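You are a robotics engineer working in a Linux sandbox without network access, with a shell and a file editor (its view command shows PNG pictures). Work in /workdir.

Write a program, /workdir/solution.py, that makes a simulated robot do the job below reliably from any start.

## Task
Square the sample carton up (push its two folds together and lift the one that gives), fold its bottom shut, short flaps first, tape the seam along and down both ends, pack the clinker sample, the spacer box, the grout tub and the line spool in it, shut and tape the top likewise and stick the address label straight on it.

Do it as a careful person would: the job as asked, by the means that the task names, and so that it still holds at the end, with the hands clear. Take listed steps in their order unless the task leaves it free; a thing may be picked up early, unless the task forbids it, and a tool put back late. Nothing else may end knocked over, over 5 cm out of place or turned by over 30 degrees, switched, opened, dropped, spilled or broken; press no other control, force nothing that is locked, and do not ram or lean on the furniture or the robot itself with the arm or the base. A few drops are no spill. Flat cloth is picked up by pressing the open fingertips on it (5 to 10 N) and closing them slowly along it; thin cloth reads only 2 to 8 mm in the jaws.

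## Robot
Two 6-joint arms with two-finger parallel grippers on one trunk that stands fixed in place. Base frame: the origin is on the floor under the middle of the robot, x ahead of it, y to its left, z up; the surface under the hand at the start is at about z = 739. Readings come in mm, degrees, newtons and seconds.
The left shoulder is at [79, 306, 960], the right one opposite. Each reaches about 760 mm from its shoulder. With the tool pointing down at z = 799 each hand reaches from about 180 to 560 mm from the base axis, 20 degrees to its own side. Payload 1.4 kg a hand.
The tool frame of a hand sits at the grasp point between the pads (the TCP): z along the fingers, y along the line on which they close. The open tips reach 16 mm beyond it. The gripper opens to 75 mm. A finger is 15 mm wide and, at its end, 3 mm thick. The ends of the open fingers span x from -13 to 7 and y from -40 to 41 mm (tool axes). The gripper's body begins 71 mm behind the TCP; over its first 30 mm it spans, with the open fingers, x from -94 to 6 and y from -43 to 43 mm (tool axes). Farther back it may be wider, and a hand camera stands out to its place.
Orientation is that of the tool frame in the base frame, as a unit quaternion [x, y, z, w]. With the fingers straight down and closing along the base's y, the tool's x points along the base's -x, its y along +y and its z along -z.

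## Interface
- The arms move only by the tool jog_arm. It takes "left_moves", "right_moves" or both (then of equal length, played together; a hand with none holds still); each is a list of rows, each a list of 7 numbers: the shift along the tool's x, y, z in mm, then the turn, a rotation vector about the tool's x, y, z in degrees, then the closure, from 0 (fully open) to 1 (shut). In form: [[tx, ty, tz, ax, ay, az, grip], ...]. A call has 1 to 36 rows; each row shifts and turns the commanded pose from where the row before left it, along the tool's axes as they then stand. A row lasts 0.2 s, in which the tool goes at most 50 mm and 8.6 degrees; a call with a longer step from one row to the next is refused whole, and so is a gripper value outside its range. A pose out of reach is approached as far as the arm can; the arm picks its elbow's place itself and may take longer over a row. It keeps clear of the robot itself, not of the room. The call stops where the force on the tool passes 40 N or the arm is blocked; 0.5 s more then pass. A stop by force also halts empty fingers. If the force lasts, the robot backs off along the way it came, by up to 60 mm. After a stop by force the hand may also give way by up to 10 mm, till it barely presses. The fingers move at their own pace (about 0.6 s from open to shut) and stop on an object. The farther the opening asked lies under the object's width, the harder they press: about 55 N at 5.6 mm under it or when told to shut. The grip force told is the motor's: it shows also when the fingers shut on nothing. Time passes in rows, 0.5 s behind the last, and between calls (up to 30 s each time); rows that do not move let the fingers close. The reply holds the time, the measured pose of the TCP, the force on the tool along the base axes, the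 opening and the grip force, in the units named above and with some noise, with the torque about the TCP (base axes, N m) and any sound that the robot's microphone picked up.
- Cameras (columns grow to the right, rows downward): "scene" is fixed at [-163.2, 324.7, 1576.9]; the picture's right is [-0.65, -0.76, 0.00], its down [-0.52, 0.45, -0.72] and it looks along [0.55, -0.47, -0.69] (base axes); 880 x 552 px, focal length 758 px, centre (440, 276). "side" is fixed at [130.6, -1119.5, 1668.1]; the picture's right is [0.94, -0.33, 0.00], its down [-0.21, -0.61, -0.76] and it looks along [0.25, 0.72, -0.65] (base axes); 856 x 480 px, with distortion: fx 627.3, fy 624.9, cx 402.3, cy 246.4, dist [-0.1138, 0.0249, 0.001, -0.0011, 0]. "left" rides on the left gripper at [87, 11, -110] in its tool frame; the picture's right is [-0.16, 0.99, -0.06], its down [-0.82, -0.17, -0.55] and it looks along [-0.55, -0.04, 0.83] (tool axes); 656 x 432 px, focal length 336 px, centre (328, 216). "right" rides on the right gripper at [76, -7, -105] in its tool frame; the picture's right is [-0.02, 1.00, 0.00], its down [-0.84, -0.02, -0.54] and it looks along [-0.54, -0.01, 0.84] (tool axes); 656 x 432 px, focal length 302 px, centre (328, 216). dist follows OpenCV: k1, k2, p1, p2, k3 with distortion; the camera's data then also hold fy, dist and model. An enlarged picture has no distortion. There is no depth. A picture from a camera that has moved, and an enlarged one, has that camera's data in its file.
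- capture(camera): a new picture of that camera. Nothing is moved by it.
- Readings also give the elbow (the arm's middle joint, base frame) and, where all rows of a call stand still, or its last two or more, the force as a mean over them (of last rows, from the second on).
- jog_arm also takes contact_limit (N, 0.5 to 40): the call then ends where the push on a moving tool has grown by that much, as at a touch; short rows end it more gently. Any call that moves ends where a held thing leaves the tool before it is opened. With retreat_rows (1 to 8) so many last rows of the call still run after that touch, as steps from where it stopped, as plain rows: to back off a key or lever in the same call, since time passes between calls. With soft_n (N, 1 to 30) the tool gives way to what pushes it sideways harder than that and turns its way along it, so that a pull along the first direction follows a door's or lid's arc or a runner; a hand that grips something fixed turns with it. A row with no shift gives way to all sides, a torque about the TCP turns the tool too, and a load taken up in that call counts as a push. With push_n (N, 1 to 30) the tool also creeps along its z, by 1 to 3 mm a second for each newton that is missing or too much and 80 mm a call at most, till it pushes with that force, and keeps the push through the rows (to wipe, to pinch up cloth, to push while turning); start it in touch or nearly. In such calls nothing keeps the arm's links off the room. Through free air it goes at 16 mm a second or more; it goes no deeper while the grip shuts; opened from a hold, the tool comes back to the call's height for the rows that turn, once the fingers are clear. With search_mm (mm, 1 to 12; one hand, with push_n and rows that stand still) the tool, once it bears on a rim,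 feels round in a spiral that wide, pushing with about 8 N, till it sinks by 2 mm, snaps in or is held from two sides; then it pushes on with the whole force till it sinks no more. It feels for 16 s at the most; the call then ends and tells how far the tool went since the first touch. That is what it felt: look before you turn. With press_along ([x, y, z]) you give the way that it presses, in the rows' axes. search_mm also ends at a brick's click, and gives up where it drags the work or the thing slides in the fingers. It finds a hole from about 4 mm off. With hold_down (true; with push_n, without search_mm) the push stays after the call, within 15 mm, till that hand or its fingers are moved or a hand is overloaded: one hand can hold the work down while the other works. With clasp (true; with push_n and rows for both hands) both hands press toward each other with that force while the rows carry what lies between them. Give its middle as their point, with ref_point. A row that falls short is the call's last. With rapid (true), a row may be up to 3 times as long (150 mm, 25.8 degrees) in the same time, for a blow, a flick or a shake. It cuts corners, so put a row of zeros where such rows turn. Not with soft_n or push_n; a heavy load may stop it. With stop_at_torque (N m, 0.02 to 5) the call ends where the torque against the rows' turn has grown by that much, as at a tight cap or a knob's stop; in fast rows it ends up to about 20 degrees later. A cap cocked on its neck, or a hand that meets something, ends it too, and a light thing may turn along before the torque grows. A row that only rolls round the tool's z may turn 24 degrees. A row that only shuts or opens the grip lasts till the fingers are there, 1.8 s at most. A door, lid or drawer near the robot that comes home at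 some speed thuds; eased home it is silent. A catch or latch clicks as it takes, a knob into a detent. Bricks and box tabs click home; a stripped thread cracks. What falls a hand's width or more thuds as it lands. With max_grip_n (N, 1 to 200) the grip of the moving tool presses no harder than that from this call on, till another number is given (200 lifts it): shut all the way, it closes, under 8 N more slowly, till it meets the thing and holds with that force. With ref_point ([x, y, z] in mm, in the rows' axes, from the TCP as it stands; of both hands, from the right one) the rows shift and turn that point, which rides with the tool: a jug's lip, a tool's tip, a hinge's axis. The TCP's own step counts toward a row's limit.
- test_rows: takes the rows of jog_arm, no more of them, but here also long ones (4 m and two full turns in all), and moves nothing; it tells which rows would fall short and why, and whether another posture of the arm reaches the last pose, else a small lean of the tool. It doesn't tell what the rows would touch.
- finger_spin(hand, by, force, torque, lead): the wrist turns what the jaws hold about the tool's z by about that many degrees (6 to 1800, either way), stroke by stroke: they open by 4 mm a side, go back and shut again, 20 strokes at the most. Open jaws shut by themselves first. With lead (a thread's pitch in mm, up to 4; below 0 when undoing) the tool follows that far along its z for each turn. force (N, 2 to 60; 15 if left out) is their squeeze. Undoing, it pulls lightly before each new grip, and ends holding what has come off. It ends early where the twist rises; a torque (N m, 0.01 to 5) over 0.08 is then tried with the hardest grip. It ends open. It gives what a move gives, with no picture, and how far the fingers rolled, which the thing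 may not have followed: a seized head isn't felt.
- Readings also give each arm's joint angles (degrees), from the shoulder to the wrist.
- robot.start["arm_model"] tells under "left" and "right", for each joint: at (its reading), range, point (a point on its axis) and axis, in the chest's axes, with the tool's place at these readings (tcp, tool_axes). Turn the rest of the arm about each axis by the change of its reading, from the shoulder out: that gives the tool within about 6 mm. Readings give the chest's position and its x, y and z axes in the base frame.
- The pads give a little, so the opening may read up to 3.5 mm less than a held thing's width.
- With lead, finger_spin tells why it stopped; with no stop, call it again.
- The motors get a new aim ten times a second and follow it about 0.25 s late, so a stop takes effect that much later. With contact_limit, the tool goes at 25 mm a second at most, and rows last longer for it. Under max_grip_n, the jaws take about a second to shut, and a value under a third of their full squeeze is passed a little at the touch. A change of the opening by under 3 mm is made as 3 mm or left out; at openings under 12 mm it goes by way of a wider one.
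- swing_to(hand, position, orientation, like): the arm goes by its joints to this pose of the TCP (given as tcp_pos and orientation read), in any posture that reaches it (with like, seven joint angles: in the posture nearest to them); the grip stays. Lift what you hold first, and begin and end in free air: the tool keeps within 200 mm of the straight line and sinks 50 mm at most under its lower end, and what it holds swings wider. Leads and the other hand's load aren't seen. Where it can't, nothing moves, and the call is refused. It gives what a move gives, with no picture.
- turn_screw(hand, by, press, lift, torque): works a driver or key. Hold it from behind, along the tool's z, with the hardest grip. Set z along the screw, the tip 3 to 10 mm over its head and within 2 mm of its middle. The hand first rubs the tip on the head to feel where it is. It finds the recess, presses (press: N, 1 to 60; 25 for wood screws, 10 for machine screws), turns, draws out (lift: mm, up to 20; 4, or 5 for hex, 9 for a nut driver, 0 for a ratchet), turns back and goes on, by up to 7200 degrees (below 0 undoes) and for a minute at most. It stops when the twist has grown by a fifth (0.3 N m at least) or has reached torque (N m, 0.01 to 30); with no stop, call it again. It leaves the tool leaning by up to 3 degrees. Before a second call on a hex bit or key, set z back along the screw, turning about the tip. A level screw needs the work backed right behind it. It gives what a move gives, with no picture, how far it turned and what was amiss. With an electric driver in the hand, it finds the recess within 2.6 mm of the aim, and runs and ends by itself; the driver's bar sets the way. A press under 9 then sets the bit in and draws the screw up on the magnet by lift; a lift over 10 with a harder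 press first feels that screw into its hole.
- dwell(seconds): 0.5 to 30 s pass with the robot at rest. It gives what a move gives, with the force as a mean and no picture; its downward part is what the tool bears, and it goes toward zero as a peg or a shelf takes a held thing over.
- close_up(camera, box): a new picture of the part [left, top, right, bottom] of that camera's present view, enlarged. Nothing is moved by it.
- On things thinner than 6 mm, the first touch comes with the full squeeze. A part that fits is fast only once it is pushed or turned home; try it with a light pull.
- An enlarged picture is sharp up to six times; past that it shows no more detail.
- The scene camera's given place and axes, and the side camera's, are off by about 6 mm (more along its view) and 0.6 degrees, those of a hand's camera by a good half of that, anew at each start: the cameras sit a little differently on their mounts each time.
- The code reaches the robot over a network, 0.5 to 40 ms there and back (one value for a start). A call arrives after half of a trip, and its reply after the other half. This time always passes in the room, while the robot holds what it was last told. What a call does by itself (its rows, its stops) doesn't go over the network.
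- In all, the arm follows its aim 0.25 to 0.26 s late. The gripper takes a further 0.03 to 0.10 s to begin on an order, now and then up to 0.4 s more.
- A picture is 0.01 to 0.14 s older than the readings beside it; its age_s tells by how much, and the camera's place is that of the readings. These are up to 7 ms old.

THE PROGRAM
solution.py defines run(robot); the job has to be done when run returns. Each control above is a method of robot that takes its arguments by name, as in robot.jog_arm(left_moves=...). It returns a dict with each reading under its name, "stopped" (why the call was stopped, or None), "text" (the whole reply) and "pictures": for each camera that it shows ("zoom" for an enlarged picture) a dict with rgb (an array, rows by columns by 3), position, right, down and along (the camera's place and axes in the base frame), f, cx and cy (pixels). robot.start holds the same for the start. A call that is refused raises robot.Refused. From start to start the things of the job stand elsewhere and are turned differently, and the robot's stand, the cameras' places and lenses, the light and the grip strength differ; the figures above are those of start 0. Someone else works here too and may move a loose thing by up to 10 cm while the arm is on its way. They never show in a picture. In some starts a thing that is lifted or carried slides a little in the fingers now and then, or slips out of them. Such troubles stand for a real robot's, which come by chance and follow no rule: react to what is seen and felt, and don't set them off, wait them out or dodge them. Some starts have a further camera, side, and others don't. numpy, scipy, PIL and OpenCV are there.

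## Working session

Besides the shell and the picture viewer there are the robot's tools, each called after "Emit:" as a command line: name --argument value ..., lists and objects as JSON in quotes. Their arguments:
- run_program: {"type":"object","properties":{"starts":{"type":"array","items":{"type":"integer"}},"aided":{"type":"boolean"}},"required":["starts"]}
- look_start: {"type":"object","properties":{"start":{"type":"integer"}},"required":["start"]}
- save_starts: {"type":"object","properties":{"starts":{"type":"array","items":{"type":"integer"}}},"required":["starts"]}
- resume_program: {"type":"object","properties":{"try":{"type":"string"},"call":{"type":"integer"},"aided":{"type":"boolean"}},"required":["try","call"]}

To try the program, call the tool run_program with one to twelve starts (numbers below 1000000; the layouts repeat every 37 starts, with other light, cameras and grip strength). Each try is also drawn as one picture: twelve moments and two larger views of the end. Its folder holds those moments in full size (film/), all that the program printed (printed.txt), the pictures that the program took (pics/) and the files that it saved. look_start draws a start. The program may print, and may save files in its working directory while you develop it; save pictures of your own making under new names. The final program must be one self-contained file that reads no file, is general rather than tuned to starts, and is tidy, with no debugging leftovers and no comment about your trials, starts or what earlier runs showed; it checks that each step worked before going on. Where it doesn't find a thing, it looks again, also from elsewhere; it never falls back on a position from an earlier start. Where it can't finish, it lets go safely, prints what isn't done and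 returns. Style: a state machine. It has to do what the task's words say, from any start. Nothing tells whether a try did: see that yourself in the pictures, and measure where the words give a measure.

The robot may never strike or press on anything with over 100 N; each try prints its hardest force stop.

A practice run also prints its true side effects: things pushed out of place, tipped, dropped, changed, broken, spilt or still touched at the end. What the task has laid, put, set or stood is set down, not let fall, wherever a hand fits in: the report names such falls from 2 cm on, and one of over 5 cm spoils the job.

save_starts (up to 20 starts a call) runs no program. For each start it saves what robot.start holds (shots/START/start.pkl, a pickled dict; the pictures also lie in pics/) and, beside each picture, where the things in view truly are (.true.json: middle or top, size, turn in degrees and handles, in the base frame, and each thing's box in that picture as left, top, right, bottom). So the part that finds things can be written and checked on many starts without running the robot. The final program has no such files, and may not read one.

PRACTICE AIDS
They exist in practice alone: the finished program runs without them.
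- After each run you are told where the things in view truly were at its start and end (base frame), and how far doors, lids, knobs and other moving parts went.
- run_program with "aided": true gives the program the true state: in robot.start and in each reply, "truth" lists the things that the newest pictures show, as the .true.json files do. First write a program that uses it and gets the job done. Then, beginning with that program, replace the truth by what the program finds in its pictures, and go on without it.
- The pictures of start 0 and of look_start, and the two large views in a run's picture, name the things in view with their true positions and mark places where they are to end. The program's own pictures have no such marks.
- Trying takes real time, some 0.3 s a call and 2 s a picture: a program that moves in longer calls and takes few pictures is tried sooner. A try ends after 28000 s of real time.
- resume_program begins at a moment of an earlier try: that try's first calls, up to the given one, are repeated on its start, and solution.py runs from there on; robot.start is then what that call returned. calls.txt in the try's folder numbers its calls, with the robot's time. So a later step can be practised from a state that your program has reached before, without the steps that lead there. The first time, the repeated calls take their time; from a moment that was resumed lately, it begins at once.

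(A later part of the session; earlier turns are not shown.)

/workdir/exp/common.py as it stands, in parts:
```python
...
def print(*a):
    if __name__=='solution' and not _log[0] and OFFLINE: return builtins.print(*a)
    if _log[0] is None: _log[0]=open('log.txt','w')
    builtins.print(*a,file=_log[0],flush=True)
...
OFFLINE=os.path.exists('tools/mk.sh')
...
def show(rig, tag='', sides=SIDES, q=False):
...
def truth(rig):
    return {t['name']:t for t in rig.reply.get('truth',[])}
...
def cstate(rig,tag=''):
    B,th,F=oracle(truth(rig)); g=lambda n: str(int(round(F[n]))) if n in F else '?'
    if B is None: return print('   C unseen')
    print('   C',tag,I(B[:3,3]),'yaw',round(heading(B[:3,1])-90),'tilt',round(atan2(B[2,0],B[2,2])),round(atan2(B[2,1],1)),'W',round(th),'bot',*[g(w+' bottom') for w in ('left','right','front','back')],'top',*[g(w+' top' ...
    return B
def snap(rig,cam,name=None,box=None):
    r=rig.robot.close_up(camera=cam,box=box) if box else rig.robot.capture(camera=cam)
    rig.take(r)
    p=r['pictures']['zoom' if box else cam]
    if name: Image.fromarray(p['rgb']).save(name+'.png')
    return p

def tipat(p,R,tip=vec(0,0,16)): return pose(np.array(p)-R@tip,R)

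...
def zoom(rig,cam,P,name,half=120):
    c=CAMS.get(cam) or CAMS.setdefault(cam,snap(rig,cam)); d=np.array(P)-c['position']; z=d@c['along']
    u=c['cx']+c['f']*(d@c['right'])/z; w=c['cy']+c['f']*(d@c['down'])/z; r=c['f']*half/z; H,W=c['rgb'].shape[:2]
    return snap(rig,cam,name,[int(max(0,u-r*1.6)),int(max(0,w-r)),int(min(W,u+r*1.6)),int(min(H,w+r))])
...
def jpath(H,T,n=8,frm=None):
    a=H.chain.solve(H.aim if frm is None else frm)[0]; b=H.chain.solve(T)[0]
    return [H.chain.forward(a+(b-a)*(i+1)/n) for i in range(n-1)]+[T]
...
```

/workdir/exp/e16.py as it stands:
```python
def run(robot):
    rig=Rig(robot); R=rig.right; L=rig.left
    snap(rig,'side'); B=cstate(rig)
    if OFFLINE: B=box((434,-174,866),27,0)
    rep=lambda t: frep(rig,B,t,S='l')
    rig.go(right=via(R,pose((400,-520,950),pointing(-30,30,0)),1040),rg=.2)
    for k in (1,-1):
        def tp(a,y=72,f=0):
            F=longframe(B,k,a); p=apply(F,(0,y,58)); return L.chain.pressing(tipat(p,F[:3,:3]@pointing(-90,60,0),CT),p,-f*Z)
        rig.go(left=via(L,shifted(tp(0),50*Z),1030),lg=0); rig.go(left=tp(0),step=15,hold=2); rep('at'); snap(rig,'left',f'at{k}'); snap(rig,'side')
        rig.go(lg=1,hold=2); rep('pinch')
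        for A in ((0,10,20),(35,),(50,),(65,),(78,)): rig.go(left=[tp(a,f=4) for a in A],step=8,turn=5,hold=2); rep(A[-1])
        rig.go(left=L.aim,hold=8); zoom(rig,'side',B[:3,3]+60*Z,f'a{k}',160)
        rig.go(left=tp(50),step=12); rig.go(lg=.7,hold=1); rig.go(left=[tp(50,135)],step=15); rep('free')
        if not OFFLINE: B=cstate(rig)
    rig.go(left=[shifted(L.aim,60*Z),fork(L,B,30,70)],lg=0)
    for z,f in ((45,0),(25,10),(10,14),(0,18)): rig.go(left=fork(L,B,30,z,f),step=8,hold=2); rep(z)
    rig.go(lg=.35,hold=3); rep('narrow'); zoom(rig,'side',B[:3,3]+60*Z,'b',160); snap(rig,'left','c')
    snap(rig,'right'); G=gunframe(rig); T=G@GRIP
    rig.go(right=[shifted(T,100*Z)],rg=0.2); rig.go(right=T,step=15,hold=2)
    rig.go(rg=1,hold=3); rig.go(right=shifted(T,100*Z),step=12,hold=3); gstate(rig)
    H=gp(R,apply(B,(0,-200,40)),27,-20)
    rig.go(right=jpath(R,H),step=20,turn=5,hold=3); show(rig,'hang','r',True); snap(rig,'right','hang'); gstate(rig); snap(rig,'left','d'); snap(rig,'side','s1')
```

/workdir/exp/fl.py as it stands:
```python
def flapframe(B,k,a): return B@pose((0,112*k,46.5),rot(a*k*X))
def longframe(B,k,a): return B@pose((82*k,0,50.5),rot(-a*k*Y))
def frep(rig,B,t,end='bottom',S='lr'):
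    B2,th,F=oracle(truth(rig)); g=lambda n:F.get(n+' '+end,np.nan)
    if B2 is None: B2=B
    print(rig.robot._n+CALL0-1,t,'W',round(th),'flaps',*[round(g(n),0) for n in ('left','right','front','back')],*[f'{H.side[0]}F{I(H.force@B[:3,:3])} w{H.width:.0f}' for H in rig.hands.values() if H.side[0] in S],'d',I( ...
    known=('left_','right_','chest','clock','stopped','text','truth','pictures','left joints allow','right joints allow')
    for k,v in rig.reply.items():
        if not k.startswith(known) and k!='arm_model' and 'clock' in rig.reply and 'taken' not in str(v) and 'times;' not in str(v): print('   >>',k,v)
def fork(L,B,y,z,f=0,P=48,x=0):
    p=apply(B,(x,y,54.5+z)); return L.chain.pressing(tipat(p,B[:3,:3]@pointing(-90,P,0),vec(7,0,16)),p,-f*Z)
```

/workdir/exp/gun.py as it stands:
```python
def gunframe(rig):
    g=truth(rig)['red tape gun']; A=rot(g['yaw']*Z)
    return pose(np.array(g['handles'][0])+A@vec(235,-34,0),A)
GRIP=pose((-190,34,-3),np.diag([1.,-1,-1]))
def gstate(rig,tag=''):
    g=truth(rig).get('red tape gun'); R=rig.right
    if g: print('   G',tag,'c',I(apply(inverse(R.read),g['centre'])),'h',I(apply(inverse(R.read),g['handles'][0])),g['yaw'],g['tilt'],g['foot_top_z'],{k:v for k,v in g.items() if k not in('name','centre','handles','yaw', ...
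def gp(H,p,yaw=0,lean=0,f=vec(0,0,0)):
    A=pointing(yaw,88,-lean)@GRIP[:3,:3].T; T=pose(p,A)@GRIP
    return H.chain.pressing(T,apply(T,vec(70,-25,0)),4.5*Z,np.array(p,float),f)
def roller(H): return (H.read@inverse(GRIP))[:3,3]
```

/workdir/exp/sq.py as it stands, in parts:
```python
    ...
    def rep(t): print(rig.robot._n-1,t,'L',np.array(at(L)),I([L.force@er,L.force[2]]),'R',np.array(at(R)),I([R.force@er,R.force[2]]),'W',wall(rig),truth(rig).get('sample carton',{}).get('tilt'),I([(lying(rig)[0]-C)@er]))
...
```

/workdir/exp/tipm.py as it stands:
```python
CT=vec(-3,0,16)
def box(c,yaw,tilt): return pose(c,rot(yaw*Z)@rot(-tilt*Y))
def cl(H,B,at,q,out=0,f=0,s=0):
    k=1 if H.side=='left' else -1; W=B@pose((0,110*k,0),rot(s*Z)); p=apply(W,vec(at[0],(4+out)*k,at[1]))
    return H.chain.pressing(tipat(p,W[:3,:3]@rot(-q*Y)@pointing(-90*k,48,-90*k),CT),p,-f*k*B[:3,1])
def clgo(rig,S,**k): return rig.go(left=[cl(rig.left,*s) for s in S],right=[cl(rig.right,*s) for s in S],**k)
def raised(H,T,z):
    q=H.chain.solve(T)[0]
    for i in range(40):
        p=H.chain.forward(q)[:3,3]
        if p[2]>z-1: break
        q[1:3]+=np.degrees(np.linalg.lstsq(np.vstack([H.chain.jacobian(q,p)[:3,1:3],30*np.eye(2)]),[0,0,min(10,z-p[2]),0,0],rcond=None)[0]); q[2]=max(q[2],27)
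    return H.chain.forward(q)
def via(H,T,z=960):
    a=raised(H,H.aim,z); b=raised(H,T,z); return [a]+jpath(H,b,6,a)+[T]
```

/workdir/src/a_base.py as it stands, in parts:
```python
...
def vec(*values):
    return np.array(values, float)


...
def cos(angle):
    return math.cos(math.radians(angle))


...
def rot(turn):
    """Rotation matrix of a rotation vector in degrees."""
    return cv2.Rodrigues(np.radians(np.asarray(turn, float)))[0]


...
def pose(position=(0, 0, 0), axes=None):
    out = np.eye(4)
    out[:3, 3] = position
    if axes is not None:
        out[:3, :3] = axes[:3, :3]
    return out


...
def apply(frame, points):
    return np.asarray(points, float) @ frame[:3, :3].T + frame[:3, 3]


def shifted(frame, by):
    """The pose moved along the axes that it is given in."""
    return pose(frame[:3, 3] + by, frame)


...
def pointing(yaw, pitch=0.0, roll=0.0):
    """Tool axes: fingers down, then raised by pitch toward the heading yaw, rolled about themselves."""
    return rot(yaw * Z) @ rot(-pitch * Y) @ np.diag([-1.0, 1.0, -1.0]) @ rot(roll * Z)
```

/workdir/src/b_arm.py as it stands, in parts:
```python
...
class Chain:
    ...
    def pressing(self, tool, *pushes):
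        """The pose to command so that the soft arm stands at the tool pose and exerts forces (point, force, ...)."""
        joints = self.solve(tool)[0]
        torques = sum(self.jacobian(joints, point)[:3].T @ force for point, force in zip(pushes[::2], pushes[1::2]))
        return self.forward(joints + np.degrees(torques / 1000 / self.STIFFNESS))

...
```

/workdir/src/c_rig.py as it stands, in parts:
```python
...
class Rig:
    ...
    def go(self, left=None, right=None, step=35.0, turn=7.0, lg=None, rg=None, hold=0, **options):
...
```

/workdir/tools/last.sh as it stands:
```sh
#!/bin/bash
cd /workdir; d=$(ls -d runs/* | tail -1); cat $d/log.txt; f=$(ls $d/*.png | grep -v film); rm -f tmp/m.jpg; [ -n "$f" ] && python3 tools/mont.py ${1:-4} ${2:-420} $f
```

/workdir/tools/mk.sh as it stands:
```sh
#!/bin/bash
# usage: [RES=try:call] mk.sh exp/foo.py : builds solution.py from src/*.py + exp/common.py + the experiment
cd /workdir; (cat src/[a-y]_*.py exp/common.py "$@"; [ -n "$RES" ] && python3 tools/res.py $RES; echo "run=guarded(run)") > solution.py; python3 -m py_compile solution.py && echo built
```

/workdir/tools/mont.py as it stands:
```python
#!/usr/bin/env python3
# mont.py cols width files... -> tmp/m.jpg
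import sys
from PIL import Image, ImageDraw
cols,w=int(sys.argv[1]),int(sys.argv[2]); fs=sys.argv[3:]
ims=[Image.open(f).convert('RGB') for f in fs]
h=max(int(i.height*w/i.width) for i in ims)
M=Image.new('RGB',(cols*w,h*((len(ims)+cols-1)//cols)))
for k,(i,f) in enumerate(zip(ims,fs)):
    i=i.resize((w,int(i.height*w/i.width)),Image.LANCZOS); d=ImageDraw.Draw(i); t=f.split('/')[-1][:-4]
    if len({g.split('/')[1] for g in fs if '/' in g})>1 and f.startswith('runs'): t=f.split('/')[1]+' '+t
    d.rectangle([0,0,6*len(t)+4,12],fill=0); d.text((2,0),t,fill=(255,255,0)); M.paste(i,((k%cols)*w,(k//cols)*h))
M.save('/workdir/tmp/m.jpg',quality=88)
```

Emit:
resume_program --try "032_start4" --call 154 --aided true

```text
start 4: the program ran to its end; ended at 242 s after 32 calls; force stops 0; side effects: sample carton back bottom is still touched; picture: runs/033_start4/film.png
truly, at the start (base frame, mm): sample carton middle [358.0, -124.0, 737.0], turned -82.0 degrees; clinker sample middle [323.0, 127.0, 747.0], turned -91.0 degrees; sample carton inside top [314.0, -130.0, 818.0], turned -82.0 degrees; spacer box middle [471.0, 233.0, 753.0], turned 93.0 degrees; grout tub middle [590.0, 248.0, 753.0], turned -60.0 degrees; line spool middle [436.0, 146.0, 752.0], turned -93.0 degrees; address label middle [537.0, 104.0, 810.0], turned -95.0 degrees; sample carton left bottom flap middle [268.0, -107.0, 743.0], turned to 0.0 degrees (shut 90.0, open 0.0); sample carton left wall middle [354.0, -94.0, 743.0], turned to 2.0 degrees (shut 90.0, open 0.0); sample carton front bottom flap middle [268.0, -137.0, 737.0], turned to 0.0 degrees (shut 90.0, open 0.0); sample carton left top flap middle [441.0, -82.0, 743.0], turned to 0.0 degrees (shut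 90.0, open 0.0); sample carton front top flap middle [449.0, -112.0, 737.0], turned to 0.0 degrees (shut 90.0, open 0.0); sample carton back bottom flap middle [290.0, -295.0, 746.0], turned to 0.0 degrees (shut 90.0, open 0.0); sample carton back wall middle [380.0, -283.0, 746.0], turned to 178.0 degrees (shut 90.0, open 0.0); sample carton right bottom flap middle [298.0, -325.0, 739.0], turned to -0.0 degrees (shut 90.0, open 0.0); sample carton right wall middle [385.0, -313.0, 739.0], turned to 2.0 degrees (shut 90.0, open 0.0)
truly, at the end (base frame, mm): sample carton middle [473.0, -111.0, 772.0], turned -69.0 degrees; clinker sample middle [323.0, 127.0, 747.0], turned -91.0 degrees; spacer box middle [471.0, 233.0, 753.0], turned 93.0 degrees; grout tub middle [590.0, 248.0, 753.0], turned -60.0 degrees; line spool middle [428.0, 117.0, 761.0], turned -54.0 degrees; address label middle [537.0, 105.0, 810.0], turned -96.0 degrees; sample carton left bottom flap middle [417.0, -57.0, 866.0], turned to 72.2 degrees (shut 90.0, open 0.0); sample carton back bottom flap middle [438.0, -131.0, 955.0], turned to -1.0 degrees (shut 90.0, open 0.0); sample carton left wall middle [457.0, -1.0, 850.0], turned to 87.6 degrees (shut 90.0, open 0.0); sample carton back wall middle [520.0, -101.0, 928.0], turned to 92.4 degrees (shut 90.0, open 0.0); sample carton front bottom flap middle [392.0, -142.0, 798.0], turned to 0.5 degrees (shut 90.0, open 0.0); sample carton left top flap middle [536.0, 27.0, 825.0], turned to 1.5 degrees (shut 90.0, open 0.0); sample carton right bottom flap middle [470.0, -194.0, 868.0], turned to 72.1 degrees (shut 90.0, open 0.0); sample carton back top flap middle [602.0, -70.0, 902.0], turned to 0.1 degrees (shut 90.0, open 0.0);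 red tape gun middle [517.0, -490.0, 764.0], turned 43.0 degrees; sample carton right wall middle [536.0, -211.0, 850.0], turned to 87.6 degrees (shut 90.0, open 0.0)
truly, parts that move: sample carton left bottom flap turns from 90 (shut) to 0 (open) degrees: 0 at the start, -0.6 to 130.7 on the way, 72.2 at the end; sample carton left wall turns from 90 (shut) to 0 (open) degrees: 2 at the start, 2 to 89.9 on the way, 87.6 at the end; sample carton front bottom flap turns from 90 (shut) to 0 (open) degrees: 0 at the start, 0 to 1.2 on the way, 0.5 at the end; sample carton left top flap turns from 90 (shut) to 0 (open) degrees: 0 at the start, -9.2 to 2.3 on the way, 1.5 at the end; sample carton front top flap turns from 90 (shut) to 0 (open) degrees: 0 at the start, 0 to 1.8 on the way, 1 at the end; sample carton back bottom flap turns from 90 (shut) to 0 (open) degrees: 0 at the start, -11 to 10 on the way, -1 at the end; sample carton back wall turns from 90 (shut) to 0 (open) degrees: 178 at the start, 90.1 to 178 on the way, 92.4 at the end; sample carton right bottom flap turns from 90 (shut) to 0 (open) degrees: -0 at the start, -0.5 to 132.8 on the way, 72.1 at the end
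```

```bash
cd /workdir && tools/last.sh 3 480
```

```text
   C  (434 -174 866) yaw 27 tilt 0 0 W 88 bot 73 73 0 1 top 0 ? 1 ?
161 at W 88 flaps 73.0 73.0 0.0 1.0 lF(0 0 0) w75 d (0 0 0) (0 0 0)
165 pinch W 88 flaps 73.0 73.0 0.0 2.0 lF(0 1 0) w3 d (1 0 0) (0 0 0)
167 20 W 90 flaps 73.0 73.0 0.0 9.0 lF(1 1 10) w4 d (-17 -2 5) (0 -3 -1)
169 35 W 90 flaps 73.0 74.0 0.0 9.0 lF(0 3 12) w9 d (-27 -9 7) (0 -7 -1)
171 50 W 90 flaps 74.0 74.0 0.0 10.0 lF(-2 5 14) w14 d (-30 -20 9) (0 -11 3)
173 65 W 90 flaps 74.0 74.0 0.0 10.0 lF(-1 4 14) w18 d (-10 -27 10) (2 -14 15)
175 78 W 90 flaps 74.0 75.0 0.0 10.0 lF(-1 3 15) w19 d (22 -21 12) (3 -13 32)
185 free W 88 flaps 72.0 72.0 0.0 -1.0 lF(0 -2 0) w23 d (86 33 -16) (-4 -73 -5)
   C  (496 -106 850) yaw 21 tilt 73 0 W 88 bot 72 72 0 -1 top 2 ? ? 0
  File "solution.py", line 371, in run
    try: f(robot)
         ~^^^^^^^
  File "solution.py", line 467, in run
    rig.go(left=via(L,shifted(tp(0),50*Z),1030),lg=0); rig.go(left=tp(0),step=15,hold=2); rep('at'); snap(rig,'left',f'at{k}'); snap(rig,'side')
    ~~~~~~^^^^^^^^^^^^^^^^^^^^^^^^^^^^^^^^^^^^^^^^^^^
  File "solution.py", line 282, in go
    raise Trouble(verdict)
<run_path>.Trouble: left hand would fall short: row 15 (row 15: the arm would meet the robot's body; short by 4.0 mm and 0.0 degrees; no clear posture reaches the last pose from here; it does with the tool turned by [9.0, 11.0, -4.0] degrees about the base axes)
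```

View /workdir/tmp/m.jpg

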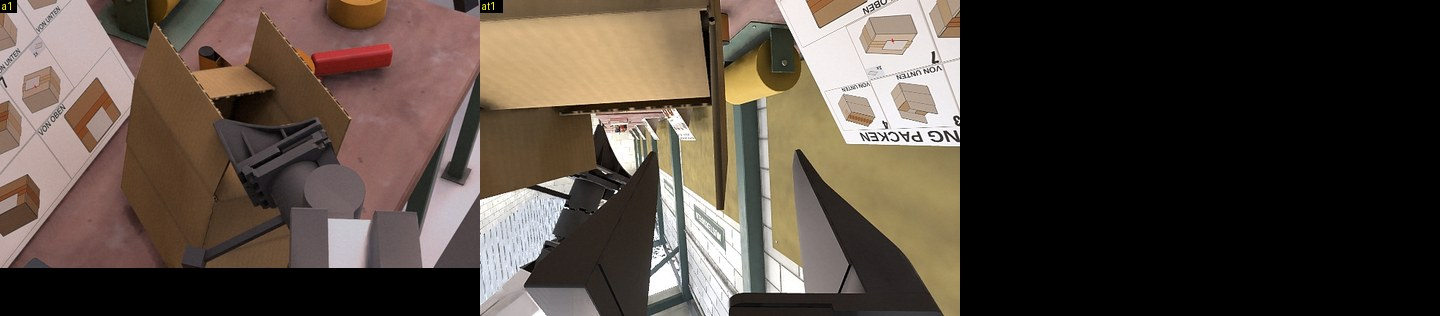

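```bash
cd /workdir
cat >> exp/fl.py <<'E'
def iron(R,B,z,f=0,x=-15,y=0):
    p=apply(B,(x,y,50.5+z)); return R.chain.pressing(tipat(p,B[:3,:3]@pointing(90,43,180),vec(-53,0,-22)),p,-f*Z)
E
python3 - <<'E'
s=open('exp/e16.py').read()
s=s.replace("    rig.go(right=via(R,pose((400,-520,950),pointing(-30,30,0)),1040),rg=.2)\n","    rig.go(right=jpath(R,iron(R,B,115)),rg=1); rig.go(right=[iron(R,B,25),iron(R,B,-3,7)],step=12,hold=2); frep(rig,B,'iron'); zoom(rig,'side',B[:3,3]+60*Z,'0',160)\n")
s=s.replace("for A in ((0,10,20),(35,),(50,),(65,),(78,)): rig.go(left=[tp(a,f=4) for a in A],step=8,turn=5,hold=2); rep(A[-1])","""for A in ((0,10,20),(38,),(50,),(65,),(78,)):
            rig.go(left=[tp(a,f=4) for a in A],step=8,turn=5,hold=2); rep(A[-1])
            if k>0 and A[0]==38:
                zoom(rig,'side',B[:3,3]+60*Z,'1',160); rig.go(right=[iron(R,B,20),iron(R,B,115,y=-60)],step=20); rep('out'); rig.go(right=via(R,pose((400,-520,950),pointing(-30,30,0)),1040),rg=.2)""")
open('exp/e16.py','w').write(s)
E
RES=32:154 tools/mk.sh exp/sq.py exp/tipm.py exp/gun.py exp/fl.py exp/e16.py && python3 tools/dry.py 32:154 2>&1 | grep -v flaps | tail -3
```

```text
built
  File "/workdir/solution.py", line 270, in go
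    raise Trouble(f"the {s} hand cannot reach {tool[:3, 3].round()} {joints.round()} {spare:.1f}")
solution.Trouble: the right hand cannot reach [ 380. -145. 1026.] [12. 28. 65. 89. 66. 31.] -1.4
```

```bash
cd /workdir && sed -i 's/def iron(R,B,z,f=0,x=-15,y=0)/def iron(R,B,z,f=0,x=-10,y=0)/; s/B\[:3,:3\]@pointing(90,43,180)/B[:3,:3]@rot(-max(0,z)*.16*Y)@pointing(90,43,180)/' exp/fl.py && sed -i 's/iron(R,B,115,y=-60)/iron(R,B,110)/' exp/e16.py && RES=32:154 tools/mk.sh exp/sq.py exp/tipm.py exp/gun.py exp/fl.py exp/e16.py && python3 tools/dry.py 32:154 2>&1 | grep -v flaps | tail -3
```

```text
built
dry ok
```

Emit:
resume_program --try "032_start4" --call 154 --aided true

```text
start 4: the program ran to its end; ended at 292 s after 81 calls; force stops 0; side effects: sample carton left bottom is still touched; sample carton right bottom is still touched; picture: runs/034_start4/film.png
truly, at the start (base frame, mm): sample carton middle [358.0, -124.0, 737.0], turned -82.0 degrees; clinker sample middle [323.0, 127.0, 747.0], turned -91.0 degrees; sample carton inside top [314.0, -130.0, 818.0], turned -82.0 degrees; spacer box middle [471.0, 233.0, 753.0], turned 93.0 degrees; grout tub middle [590.0, 248.0, 753.0], turned -60.0 degrees; line spool middle [436.0, 146.0, 752.0], turned -93.0 degrees; address label middle [537.0, 104.0, 810.0], turned -95.0 degrees; sample carton left bottom flap middle [268.0, -107.0, 743.0], turned to 0.0 degrees (shut 90.0, open 0.0); sample carton left wall middle [354.0, -94.0, 743.0], turned to 2.0 degrees (shut 90.0, open 0.0); sample carton front bottom flap middle [268.0, -137.0, 737.0], turned to 0.0 degrees (shut 90.0, open 0.0); sample carton left top flap middle [441.0, -82.0, 743.0], turned to 0.0 degrees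 (shut 90.0, open 0.0); sample carton front top flap middle [449.0, -112.0, 737.0], turned to 0.0 degrees (shut 90.0, open 0.0); sample carton back bottom flap middle [290.0, -295.0, 746.0], turned to 0.0 degrees (shut 90.0, open 0.0); sample carton back wall middle [380.0, -283.0, 746.0], turned to 178.0 degrees (shut 90.0, open 0.0); sample carton right bottom flap middle [298.0, -325.0, 739.0], turned to -0.0 degrees (shut 90.0, open 0.0); sample carton right wall middle [385.0, -313.0, 739.0], turned to 2.0 degrees (shut 90.0, open 0.0)
truly, at the end (base frame, mm): sample carton middle [291.0, -115.0, 866.0], turned -63.0 degrees; clinker sample middle [323.0, 127.0, 747.0], turned -91.0 degrees; sample carton inside top [363.0, -77.0, 911.0], turned -63.0 degrees; spacer box middle [471.0, 233.0, 753.0], turned 93.0 degrees; grout tub middle [590.0, 248.0, 753.0], turned -60.0 degrees; line spool middle [428.0, 117.0, 761.0], turned -54.0 degrees; address label middle [537.0, 105.0, 810.0], turned -96.0 degrees; sample carton left bottom flap middle [327.0, -6.0, 886.0], turned to 131.6 degrees (shut 90.0, open 0.0); sample carton back wall middle [438.0, -43.0, 866.0], turned to 91.1 degrees (shut 90.0, open 0.0); sample carton left wall middle [313.0, 21.0, 866.0], turned to 88.9 degrees (shut 90.0, open 0.0); sample carton back top flap middle [438.0, -43.0, 775.0], turned to -0.1 degrees (shut 90.0, open 0.0); sample carton left top flap middle [314.0, 21.0, 779.0], turned to 0.2 degrees (shut 90.0, open 0.0); sample carton front top flap middle [291.0, -114.0, 775.0], turned to 0.5 degrees (shut 90.0, open 0.0); sample carton right bottom flap middle [397.0, -142.0, 919.0], turned to 81.4 degrees (shut 90.0, open 0.0); sample carton right wall middle [415.0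, -178.0, 866.0], turned to 88.9 degrees (shut 90.0, open 0.0); sample carton right top flap middle [415.0, -178.0, 779.0], turned to 0.3 degrees (shut 90.0, open 0.0)
truly, parts that move: sample carton left bottom flap turns from 90 (shut) to 0 (open) degrees: 0 at the start, 0 to 131.6 on the way, 131.6 at the end; sample carton left wall turns from 90 (shut) to 0 (open) degrees: 2 at the start, 2 to 90 on the way, 88.9 at the end; sample carton front bottom flap turns from 90 (shut) to 0 (open) degrees: 0 at the start, -21.3 to 49.7 on the way, 30.3 at the end; sample carton left top flap turns from 90 (shut) to 0 (open) degrees: 0 at the start, 0 to 0.2 on the way, 0.2 at the end; sample carton front top flap turns from 90 (shut) to 0 (open) degrees: 0 at the start, -0.2 to 2.2 on the way, 0.5 at the end; sample carton back bottom flap turns from 90 (shut) to 0 (open) degrees: 0 at the start, -1.7 to 67.6 on the way, 6 at the end; sample carton back wall turns from 90 (shut) to 0 (open) degrees: 178 at the start, 90 to 178 on the way, 91.1 at the end; sample carton right bottom flap turns from 90 (shut) to 0 (open) degrees: -0 at the start, -0 to 101.4 on the way, 81.4 at the end
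```

```bash
cd /workdir && tools/last.sh 4 420
```

```text
   C  (434 -174 866) yaw 27 tilt 0 0 W 88 bot 73 73 0 1 top ? ? 1 ?
159 iron W 88 flaps 97.0 101.0 0.0 -2.0 lF(0 0 0) w0 rF(-2 0 3) w0 d (0 0 0) (0 0 0)
165 at W 88 flaps 97.0 101.0 0.0 -2.0 lF(0 -1 0) w75 d (0 0 0) (0 0 0)
169 pinch W 88 flaps 97.0 101.0 0.0 2.0 lF(-1 0 0) w3 d (4 0 0) (0 0 1)
171 20 W 88 flaps 97.0 101.0 0.0 19.0 lF(2 -2 5) w3 d (18 -3 1) (-1 0 5)
   >> the right forearm leant on something, up to 5 N 
173 38 W 88 flaps 96.0 101.0 -5.0 33.0 lF(2 -2 5) w4 d (26 -1 1) (0 0 9)
   >> the right forearm leant on something, up to 14 N 
176 out W 88 flaps 83.0 88.0 -1.0 36.0 lF(2 0 3) w3 d (19 -2 3) (0 -2 6)
   >> the right forearm leant on something, up to 10 N 
180 50 W 88 flaps 86.0 88.0 -0.0 49.0 lF(1 0 3) w3 d (14 -2 2) (0 -1 4)
182 65 W 88 flaps 87.0 89.0 -10.0 62.0 lF(0 0 7) w3 d (9 -3 5) (0 -3 3)
184 78 W 88 flaps 87.0 89.0 -21.0 68.0 lF(-2 3 11) w3 d (4 -8 17) (-2 -10 2)
193 free W 88 flaps 83.0 88.0 -9.0 36.0 lF(-1 -1 -1) w23 d (8 14 0) (0 0 9)
   C  (435 -158 866) yaw 36 tilt 0 0 W 88 bot 83 88 -9 36 top 0 ? ? 1
197 at W 88 flaps 83.0 88.0 -9.0 36.0 lF(0 0 1) w75 d (0 0 0) (0 0 0)
201 pinch W 88 flaps 83.0 88.0 -3.0 36.0 lF(0 0 1) w3 d (0 -1 0) (0 0 -1)
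203 20 W 89 flaps 83.0 86.0 16.0 29.0 lF(0 0 7) w3 d (-2 -1 1) (0 0 -2)
205 38 W 90 flaps 85.0 85.0 33.0 29.0 lF(0 1 6) w3 d (1 -2 2) (-1 0 0)
207 50 W 90 flaps 87.0 86.0 46.0 29.0 lF(1 0 5) w3 d (1 -2 2) (-1 0 0)
209 65 W 90 flaps 87.0 87.0 49.0 29.0 lF(1 4 11) w3 d (10 -18 20) (-6 7 1)
211 78 W 90 flaps 87.0 87.0 50.0 29.0 lF(3 3 11) w3 d (4 -33 41) (-15 16 -1)
220 free W 89 flaps 85.0 86.0 27.0 29.0 lF(0 -1 -1) w23 d (-6 15 0) (0 0 -14)
   C  (422 -149 866) yaw 22 tilt 0 0 W 89 bot 85 86 27 29 top 0 ? 1 ?
224 45 W 89 flaps 85.0 86.0 26.0 30.0 lF(1 -1 3) w75 d (3 -2 0) (0 0 -1)
226 25 W 89 flaps 85.0 86.0 26.0 29.0 lF(0 2 15) w74 d (3 -2 0) (0 0 -1)
228 10 W 90 flaps 85.0 85.0 26.0 28.0 lF(0 6 22) w74 d (4 -2 0) (0 0 -1)
230 0 W 90 flaps 85.0 84.0 30.0 6.0 lF(0 1 22) w74 d (-7 -2 0) (0 0 -1)
232 narrow W 89 flaps 132.0 81.0 nan nan lF(1 -1 4) w49 d (-27 86 0) (0 0 5)
    try: f(robot)
         ~^^^^^^^
  File "solution.py", line 481, in run
    snap(rig,'right'); G=gunframe(rig); T=G@GRIP
                         ~~~~~~~~^^^^^
  File "solution.py", line 437, in gunframe
    g=truth(rig)['red tape gun']; A=rot(g['yaw']*Z)
      ~~~~~~~~~~^^^^^^^^^^^^^^^^
KeyError: 'red tape gun'
```

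View /workdir/tmp/m.jpg

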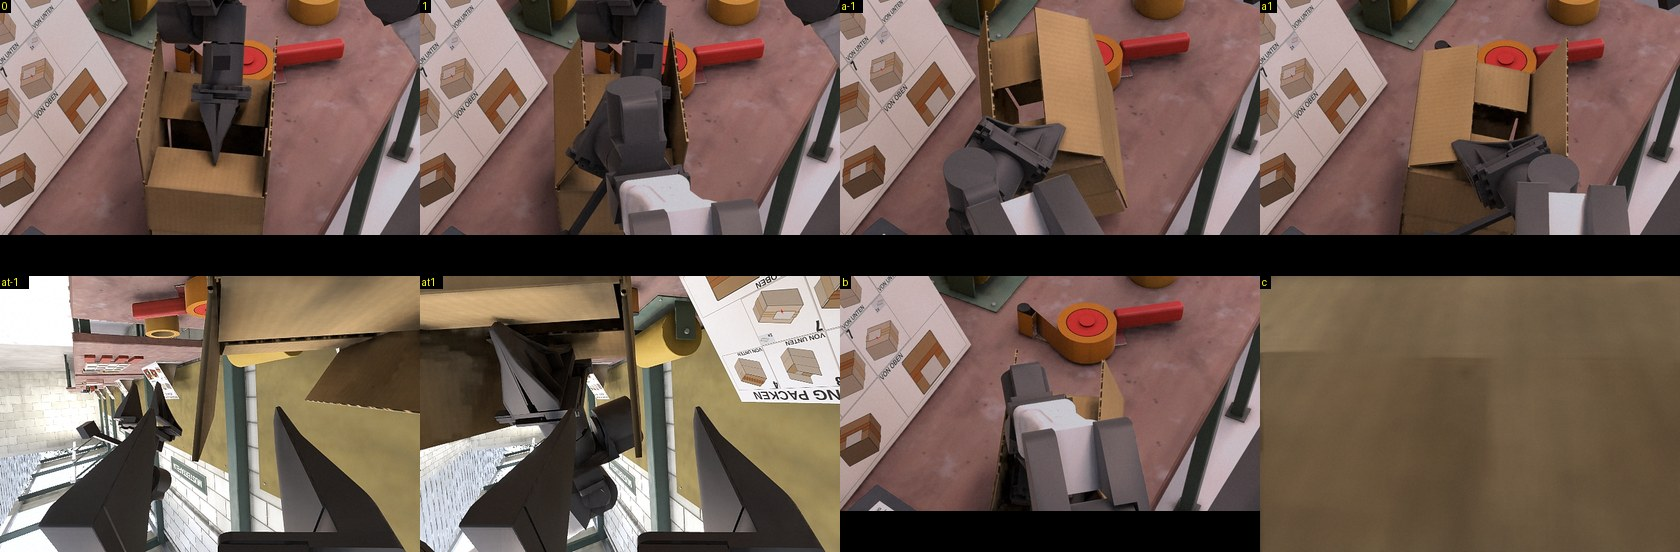

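```bash
cd /workdir
cat > exp/e16.py <<'E'
def run(robot):
    rig=Rig(robot); R=rig.right; L=rig.left
    snap(rig,'side'); B=cstate(rig)
    if OFFLINE: B=box((434,-174,866),27,0)
    rep=lambda t: frep(rig,B,t)
    def tp(a,t=None,w=0,y=62,r=48,f=0,fx=0,P=55):
        p=apply(longframe(B,1,a),(2*(w>0),y,r)); A=longframe(B,1,a if t is None else t)[:3,:3]@pointing(-90,P,0)
        return L.chain.pressing(tipat(p,A,vec(-3,w/2,16)),p,-f*Z+fx*B[:3,0])
    def push(a,f=0,r=56):
        F=longframe(B,-1,a); p=apply(F,(-2,-5,r)); return R.chain.pressing(tipat(p,B[:3,:3]@pointing(20,50,0),vec(-13+min(20,max(0,a)/3),0,16)),p,f*F[:3,0])
    rig.go(right=jpath(R,iron(R,B,115,x=0)),rg=1); rig.go(right=[iron(R,B,25,x=0),iron(R,B,0,7,x=0)],step=12,hold=2); rep('iron')
    rig.go(left=via(L,shifted(tp(0),50*Z),1030),lg=0); rig.go(left=tp(0),step=15,hold=2)
    rig.go(lg=1,hold=2); rep('pinch')
    for A in ((0,10,20),(36,)): rig.go(left=[tp(a,f=4) for a in A],step=8,turn=5,hold=2); rep(A[-1]); show(rig,'','l')
    rig.go(right=[iron(R,B,20,x=-10),iron(R,B,115,y=-15)],step=20); rep('out')
    rig.go(right=jpath(R,shifted(push(-25),60*Z))+[push(-25)])
    for a in (0,20,45,70,90): f=min(7,a/3); rig.go(right=[push(a-10,f),push(a,f)],left=[tp(36,f=4,fx=-f*cos(a))]*2,step=8,hold=2); rep(a)
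    zoom(rig,'side',B[:3,3]+60*Z,'a',160)
    for a,t,w,r,f in ((55,55,0,48,4),(62,40,30,52,5),(75,20,45,54,6),(90,0,50,55,8),(90,0,50,55,18)):
        rig.go(left=tp(a,t,w,r=r,f=f,P=55 if a<70 else 48),lg=1-w/75,step=8,hold=2); rep(a)
    rig.go(right=shifted(push(90),60*Z-60*Y)); rep('held'); zoom(rig,'side',B[:3,3]+60*Z,'b',160); snap(rig,'left','c')
    rig.go(right=via(R,pose((400,-520,950),pointing(-30,30,0)),1000),rg=.2)
    snap(rig,'right'); G=gunframe(rig); T=G@GRIP
    rig.go(right=[shifted(T,100*Z)],rg=0.2); rig.go(right=T,step=15,hold=2)
    rig.go(rg=1,hold=3); rig.go(right=shifted(T,100*Z),step=12,hold=3); gstate(rig)
    H=gp(R,apply(B,(0,-200,40)),27,-20)
    rig.go(right=jpath(R,H),step=20,turn=5,hold=3); show(rig,'hang','r',True); snap(rig,'right','hang'); gstate(rig); snap(rig,'left','d'); snap(rig,'side','s1'); rep('end')
E
RES=32:154 tools/mk.sh exp/sq.py exp/tipm.py exp/gun.py exp/fl.py exp/e16.py && python3 tools/dry.py 32:154 2>&1 | grep -v flaps | tail -3
```

```text
built
TIGHT 163 4 (184 186 9 909)
dry ok
```

Emit:
resume_program --try "032_start4" --call 154 --aided true

```text
start 4: the program ran to its end; ended at 267 s after 48 calls; force stops 0; side effects: sample carton back bottom is still touched; picture: runs/035_start4/film.png
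truly, at the start (base frame, mm): sample carton middle [358.0, -124.0, 737.0], turned -82.0 degrees; clinker sample middle [323.0, 127.0, 747.0], turned -91.0 degrees; sample carton inside top [314.0, -130.0, 818.0], turned -82.0 degrees; spacer box middle [471.0, 233.0, 753.0], turned 93.0 degrees; grout tub middle [590.0, 248.0, 753.0], turned -60.0 degrees; line spool middle [436.0, 146.0, 752.0], turned -93.0 degrees; address label middle [537.0, 104.0, 810.0], turned -95.0 degrees; sample carton left bottom flap middle [268.0, -107.0, 743.0], turned to 0.0 degrees (shut 90.0, open 0.0); sample carton left wall middle [354.0, -94.0, 743.0], turned to 2.0 degrees (shut 90.0, open 0.0); sample carton front bottom flap middle [268.0, -137.0, 737.0], turned to 0.0 degrees (shut 90.0, open 0.0); sample carton left top flap middle [441.0, -82.0, 743.0], turned to 0.0 degrees (shut 90.0, open 0.0); sample carton front top flap middle [449.0, -112.0, 737.0], turned to 0.0 degrees (shut 90.0, open 0.0); sample carton back bottom flap middle [290.0, -295.0, 746.0], turned to 0.0 degrees (shut 90.0, open 0.0); sample carton back wall middle [380.0, -283.0, 746.0], turned to 178.0 degrees (shut 90.0, open 0.0); sample carton right bottom flap middle [298.0, -325.0, 739.0], turned to -0.0 degrees (shut 90.0, open 0.0); sample carton right wall middle [385.0, -313.0, 739.0], turned to 2.0 degrees (shut 90.0, open 0.0)
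truly, at the end (base frame, mm): sample carton middle [402.0, -197.0, 864.0], turned -47.0 degrees; clinker sample middle [323.0, 127.0, 747.0], turned -91.0 degrees; spacer box middle [471.0, 233.0, 753.0], turned 93.0 degrees; grout tub middle [590.0, 248.0, 753.0], turned -60.0 degrees; line spool middle [428.0, 117.0, 761.0], turned -54.0 degrees; address label middle [537.0, 105.0, 810.0], turned -96.0 degrees; sample carton left bottom flap middle [414.0, -93.0, 912.0], turned to 90.0 degrees (shut 90.0, open 0.0); sample carton left wall middle [387.0, -62.0, 865.0], turned to 87.6 degrees (shut 90.0, open 0.0); sample carton front bottom flap middle [402.0, -198.0, 955.0], turned to 1.4 degrees (shut 90.0, open 0.0); sample carton back bottom flap middle [496.0, -118.0, 916.0], turned to 90.3 degrees (shut 90.0, open 0.0); sample carton back wall middle [526.0, -90.0, 866.0], turned to 92.4 degrees (shut 90.0, open 0.0); sample carton right bottom flap middle [514.0, -195.0, 912.0], turned to 90.0 degrees (shut 90.0, open 0.0); sample carton left top flap middle [388.0, -61.0, 778.0], turned to 0.2 degrees (shut 90.0, open 0.0); sample carton front top flap middle [395.0, -204.0, 774.0], turned to -15.8 degrees (shut 90.0, open 0.0); sample carton right wall middle [541.0, -225.0, 865.0], turned to 87.6 degrees (shut 90.0, open 0.0); sample carton back top flap middle [526.0, -89.0, 775.0], turned to 0.8 degrees (shut 90.0, open 0.0)
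truly, parts that move: sample carton left bottom flap turns from 90 (shut) to 0 (open) degrees: 0 at the start, 0 to 94.9 on the way, 90 at the end; sample carton left wall turns from 90 (shut) to 0 (open) degrees: 2 at the start, 2 to 88.7 on the way, 87.6 at the end; sample carton front bottom flap turns from 90 (shut) to 0 (open) degrees: 0 at the start, -4.1 to 12.2 on the way, 1.4 at the end; sample carton left top flap turns from 90 (shut) to 0 (open) degrees: 0 at the start, 0 to 0.2 on the way, 0.2 at the end; sample carton front top flap turns from 90 (shut) to 0 (open) degrees: 0 at the start, -26.5 to 2.9 on the way, -15.8 at the end; sample carton back bottom flap turns from 90 (shut) to 0 (open) degrees: 0 at the start, -4.8 to 90.3 on the way, 90.3 at the end; sample carton back wall turns from 90 (shut) to 0 (open) degrees: 178 at the start, 91.3 to 178 on the way, 92.4 at the end; sample carton right bottom flap turns from 90 (shut) to 0 (open) degrees: -0 at the start, -0 to 98.2 on the way, 90 at the end
```

```bash
cd /workdir && tools/last.sh 3 480
```

```text
   C  (434 -174 866) yaw 27 tilt 0 0 W 88 bot 73 73 0 1 top ? ? 1 ?
159 iron W 88 flaps 95.0 98.0 0.0 -5.0 lF(0 0 0) w0 rF(-1 0 3) w0 d (4 -2 1) (0 1 0)
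165 pinch W 88 flaps 95.0 97.0 0.0 2.0 lF(0 0 0) w3 rF(0 0 3) w0 d (12 -4 0) (0 0 3)
   >> the right forearm leant on something, up to 5 N 
167 20 W 88 flaps 94.0 98.0 0.0 20.0 lF(3 -3 6) w3 rF(0 1 3) w0 d (26 -4 1) (-1 0 7)
   >> the right forearm leant on something, up to 6 N 
#167  L(468 -69 971) e(26 -5 39) a(-6 -4 5) F(4 -1 6) w3
   >> the right forearm leant on something, up to 6 N 
169 36 W 88 flaps 92.0 98.0 -4.0 33.0 lF(3 -3 4) w3 rF(7 0 6) w0 d (33 -2 1) (-1 0 10)
   >> the right forearm leant on something, up to 13 N 
#169  L(459 -71 965) e(28 -1 42) a(-9 -4 7) F(4 -1 4) w3
   >> the right forearm leant on something, up to 13 N 
171 out W 89 flaps 84.0 87.0 -1.0 35.0 lF(3 -1 4) w3 rF(-3 1 -1) w0 d (22 -4 2) (0 -1 6)
   >> the right forearm leant on something, up to 9 N 
175 0 W 89 flaps 84.0 87.0 -1.0 35.0 lF(1 -1 3) w3 rF(-1 0 0) w0 d (21 -5 2) (0 -1 6)
177 20 W 89 flaps 84.0 88.0 12.0 36.0 lF(6 -1 2) w3 rF(-6 -1 1) w0 d (3 -7 0) (0 0 4)
179 45 W 89 flaps 84.0 88.0 7.0 37.0 lF(5 1 2) w3 rF(-8 0 0) w0 d (15 -3 0) (0 0 5)
181 70 W 89 flaps 84.0 88.0 7.0 38.0 lF(5 0 1) w3 rF(-7 0 5) w0 d (25 0 1) (0 0 6)
183 90 W 88 flaps 84.0 88.0 5.0 38.0 lF(4 1 1) w3 rF(-8 -1 12) w0 d (37 3 -1) (0 -1 7)
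187 55 W 89 flaps 86.0 88.0 5.0 48.0 lF(5 0 9) w3 rF(-5 0 7) w0 d (48 10 3) (0 -6 10)
189 62 W 88 flaps 84.0 89.0 3.0 43.0 lF(2 3 6) w30 rF(-3 -1 5) w0 d (40 14 -1) (0 -1 16)
191 75 W 88 flaps 85.0 89.0 4.0 47.0 lF(3 3 7) w47 rF(-3 -1 5) w0 d (39 14 -1) (0 -1 17)
193 90 W 88 flaps 91.0 90.0 4.0 90.0 lF(1 3 10) w50 rF(-3 -1 4) w0 d (39 14 -1) (0 -1 17)
195 90 W 88 flaps 90.0 90.0 4.0 90.0 lF(-1 1 17) w50 rF(-1 -1 2) w0 d (40 14 -1) (0 -1 17)
197 held W 88 flaps 90.0 90.0 1.0 90.0 lF(1 1 18) w50 rF(-2 1 -3) w0 d (40 14 -1) (0 -1 17)
    try: f(robot)
         ~^^^^^^^
  File "solution.py", line 482, in run
    snap(rig,'right'); G=gunframe(rig); T=G@GRIP
                         ~~~~~~~~^^^^^
  File "solution.py", line 437, in gunframe
    g=truth(rig)['red tape gun']; A=rot(g['yaw']*Z)
      ~~~~~~~~~~^^^^^^^^^^^^^^^^
KeyError: 'red tape gun'
```

View /workdir/tmp/m.jpg

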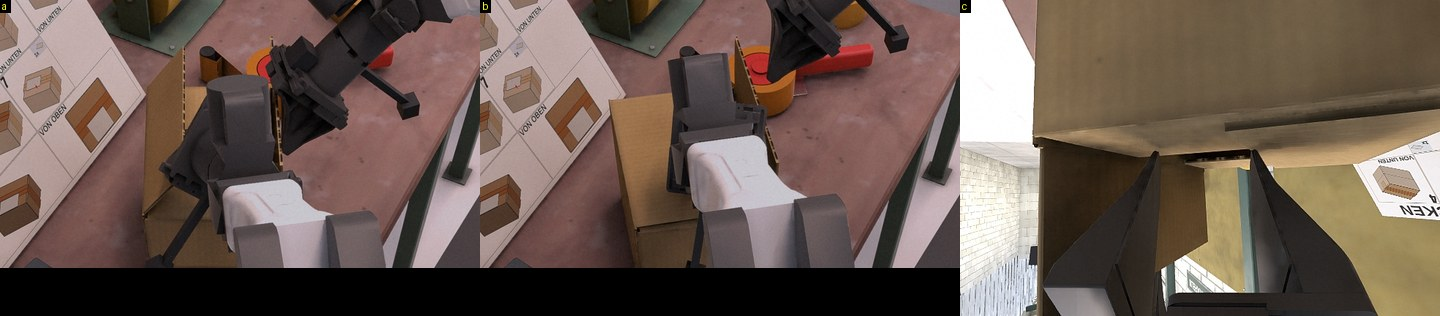

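```bash
cd /workdir
sed -i 's/def iron(R,B,z,f=0,x=-10,y=0)/def iron(R,B,z,f=0,x=-15,y=0)/; s/pointing(90,43,180)/pointing(90,33,180)/; s/rot(-max(0,z)\*.16\*Y)/rot(-(3+max(0,z)*.16)*Y)/' exp/fl.py
cat > exp/e16.py <<'E'
def run(robot):
    rig=Rig(robot); R=rig.right; L=rig.left
    snap(rig,'side'); B=cstate(rig)
    if OFFLINE: B=box((434,-174,866),27,0)
    rep=lambda t: frep(rig,B,t)
    for k in (1,-1):
        def tp(a,t=None,w=0,y=62,r=48,f=0,P=52):
            p=apply(longframe(B,k,a),(2*k*(w>0),y,r)); A=longframe(B,k,a if t is None else t)[:3,:3]@pointing(-90,P,0)
            return L.chain.pressing(tipat(p,A,vec(-3,k*w/2,16)),p,-f*Z)
        rig.go(left=via(L,shifted(tp(0),50*Z),1030),lg=0); rig.go(left=tp(0),step=15,hold=2)
        rig.go(lg=1,hold=2); rep('pinch')
        if k>0:
            rig.go(right=jpath(R,iron(R,B,115,y=-10)),rg=1); rig.go(right=[iron(R,B,25),iron(R,B,-5,6)],step=12,hold=2); rep('iron')
        rig.go(left=[tp(a,f=4) for a in (0,10,20,32)],step=8,turn=5,hold=2); rep(32)
        if k>0: rig.go(right=[iron(R,B,20),iron(R,B,60,y=-50),iron(R,B,110,y=-90)],step=20); rep('out')
        for a,t,w,r,f in ((48,48,0,48,4),(58,38,25,52,5),(72,20,45,54,6),(90,0,50,55,8),(90,0,50,55,12 if k>0 else 20)):
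            rig.go(left=tp(a,t,w,r=r,f=f,P=52 if a<70 else 46),lg=1-w/75,step=8,hold=2); rep(a)
        if k>0: rig.go(right=[iron(R,B,40,x=30,y=-100),iron(R,B,10,10,x=30,y=-100)],step=15,hold=2); rep('hold'); zoom(rig,'side',B[:3,3]+60*Z,'a',160)
    rig.go(right=iron(R,B,70,x=30,y=-130)); rep('held'); zoom(rig,'side',B[:3,3]+60*Z,'b',160); snap(rig,'left','c')
    rig.go(right=via(R,pose((400,-520,950),pointing(-30,30,0)),1000),rg=.2)
    snap(rig,'right','look'); T=truth(rig); print(list(T))
    G=gunframe(rig) if 'red tape gun' in T else pose(vec(517,-490,764)+rot(43*Z)@vec(141.5,-50.5,0),rot(43*Z)); T=G@GRIP
    rig.go(right=[shifted(T,100*Z)],rg=0.2); rig.go(right=T,step=15,hold=2)
    rig.go(rg=1,hold=3); rig.go(right=shifted(T,100*Z),step=12,hold=3); gstate(rig)
    H=gp(R,apply(B,(0,-200,40)),27,-20)
    rig.go(right=jpath(R,H),step=20,turn=5,hold=3); show(rig,'hang','r',True); snap(rig,'right','hang'); gstate(rig); snap(rig,'left','d'); snap(rig,'side','s1'); rep('end')
E
RES=32:154 tools/mk.sh exp/sq.py exp/tipm.py exp/gun.py exp/fl.py exp/e16.py && python3 tools/dry.py 32:154 2>&1 | grep -v flaps | tail -5; head -3 runs/018_start4/log.txt
```

```text
built
    if k>0: rig.go(right=[iron(R,B,40,x=30,y=-100),iron(R,B,10,10,x=30,y=-100)],step=15,hold=2); rep('hold'); zoom(rig,'side',B[:3,3]+60*Z,'a',160)
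            ~~~~~~^^^^^^^^^^^^^^^^^^^^^^^^^^^^^^^^^^^^^^^^^^^^^^^^^^^^^^^^^^^^^^^^^^^^^^^^^^^^^
  File "/workdir/solution.py", line 270, in go
    raise Trouble(f"the {s} hand cannot reach {tool[:3, 3].round()} {joints.round()} {spare:.1f}")
solution.Trouble: the right hand cannot reach [ 456. -206. 1002.] [-4. 39. 60. 88. 55. 52.] -0.0
{'name': 'red tape gun', 'centre': [517.0, -490.0, 764.0], 'size': [307.0, 125.0, 58.0], 'yaw': 43.0, 'tilt': 0, 'foot_top_z': [735.0, 793.0], 'handles': [[460.0, -566.0, 764.0]]}
(array([-33.5,  59.1,  66.6,  54.3,  90. , 103.5]), 14.502773794283783)
#5 at R(492 -537 765) e(-1 -1 4) a(0 0 1) F(0 0 1) w60
```

```bash
cd /workdir && sed -i 's/def iron(R,B,z,f=0,x=-15,y=0)/def iron(R,B,z,f=0,x=-15,y=0)/; s/rot(-(3+max(0,z)\*.16)\*Y)/rot(-(3+max(0,z)*.16-y*.17)*Y)/' exp/fl.py; sed -i 's/iron(R,B,10,10,x=30/iron(R,B,12,10,x=30/' exp/e16.py
RES=32:154 tools/mk.sh exp/sq.py exp/tipm.py exp/gun.py exp/fl.py exp/e16.py && python3 tools/dry.py 32:154 2>&1 | grep -v flaps | tail -5
```

```text
built
TIGHT 157 1 (186 181 -16 995)
TIGHT 158 1 (186 181 6 957)
TIGHT 161 8 (185 186 8 885)
['sample carton', 'clinker sample', 'sample carton inside', 'spacer box', 'grout tub', 'line spool', 'address label', 'sample carton left bottom flap', 'sample carton left wall', 'sample carton front bottom flap', 'sample carton left top flap', 'sample carton front top flap', 'sample carton back bottom flap', 'sample carton back wall', 'sample carton right bottom flap', 'sample carton right wall', 'red tape gun']
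dry ok
```

```bash
cd /workdir && python3 - <<'E'
s=open('exp/e16.py').read()
s=s.replace("rig.go(right=jpath(R,iron(R,B,115,y=-10)),rg=1); rig.go(right=[iron(R,B,25)","rig.go(right=[iron(R,B,25)").replace("    for k in (1,-1):","    rig.go(right=jpath(R,iron(R,B,115,y=-50)),rg=1)\n    for k in (1,-1):")
open('exp/e16.py','w').write(s)
E
RES=32:154 tools/mk.sh exp/sq.py exp/tipm.py exp/gun.py exp/fl.py exp/e16.py && python3 tools/dry.py 32:154 2>&1 | grep -v flap | tail -5
```

```text
built
TIGHT 161 8 (185 186 8 885)
dry ok
```

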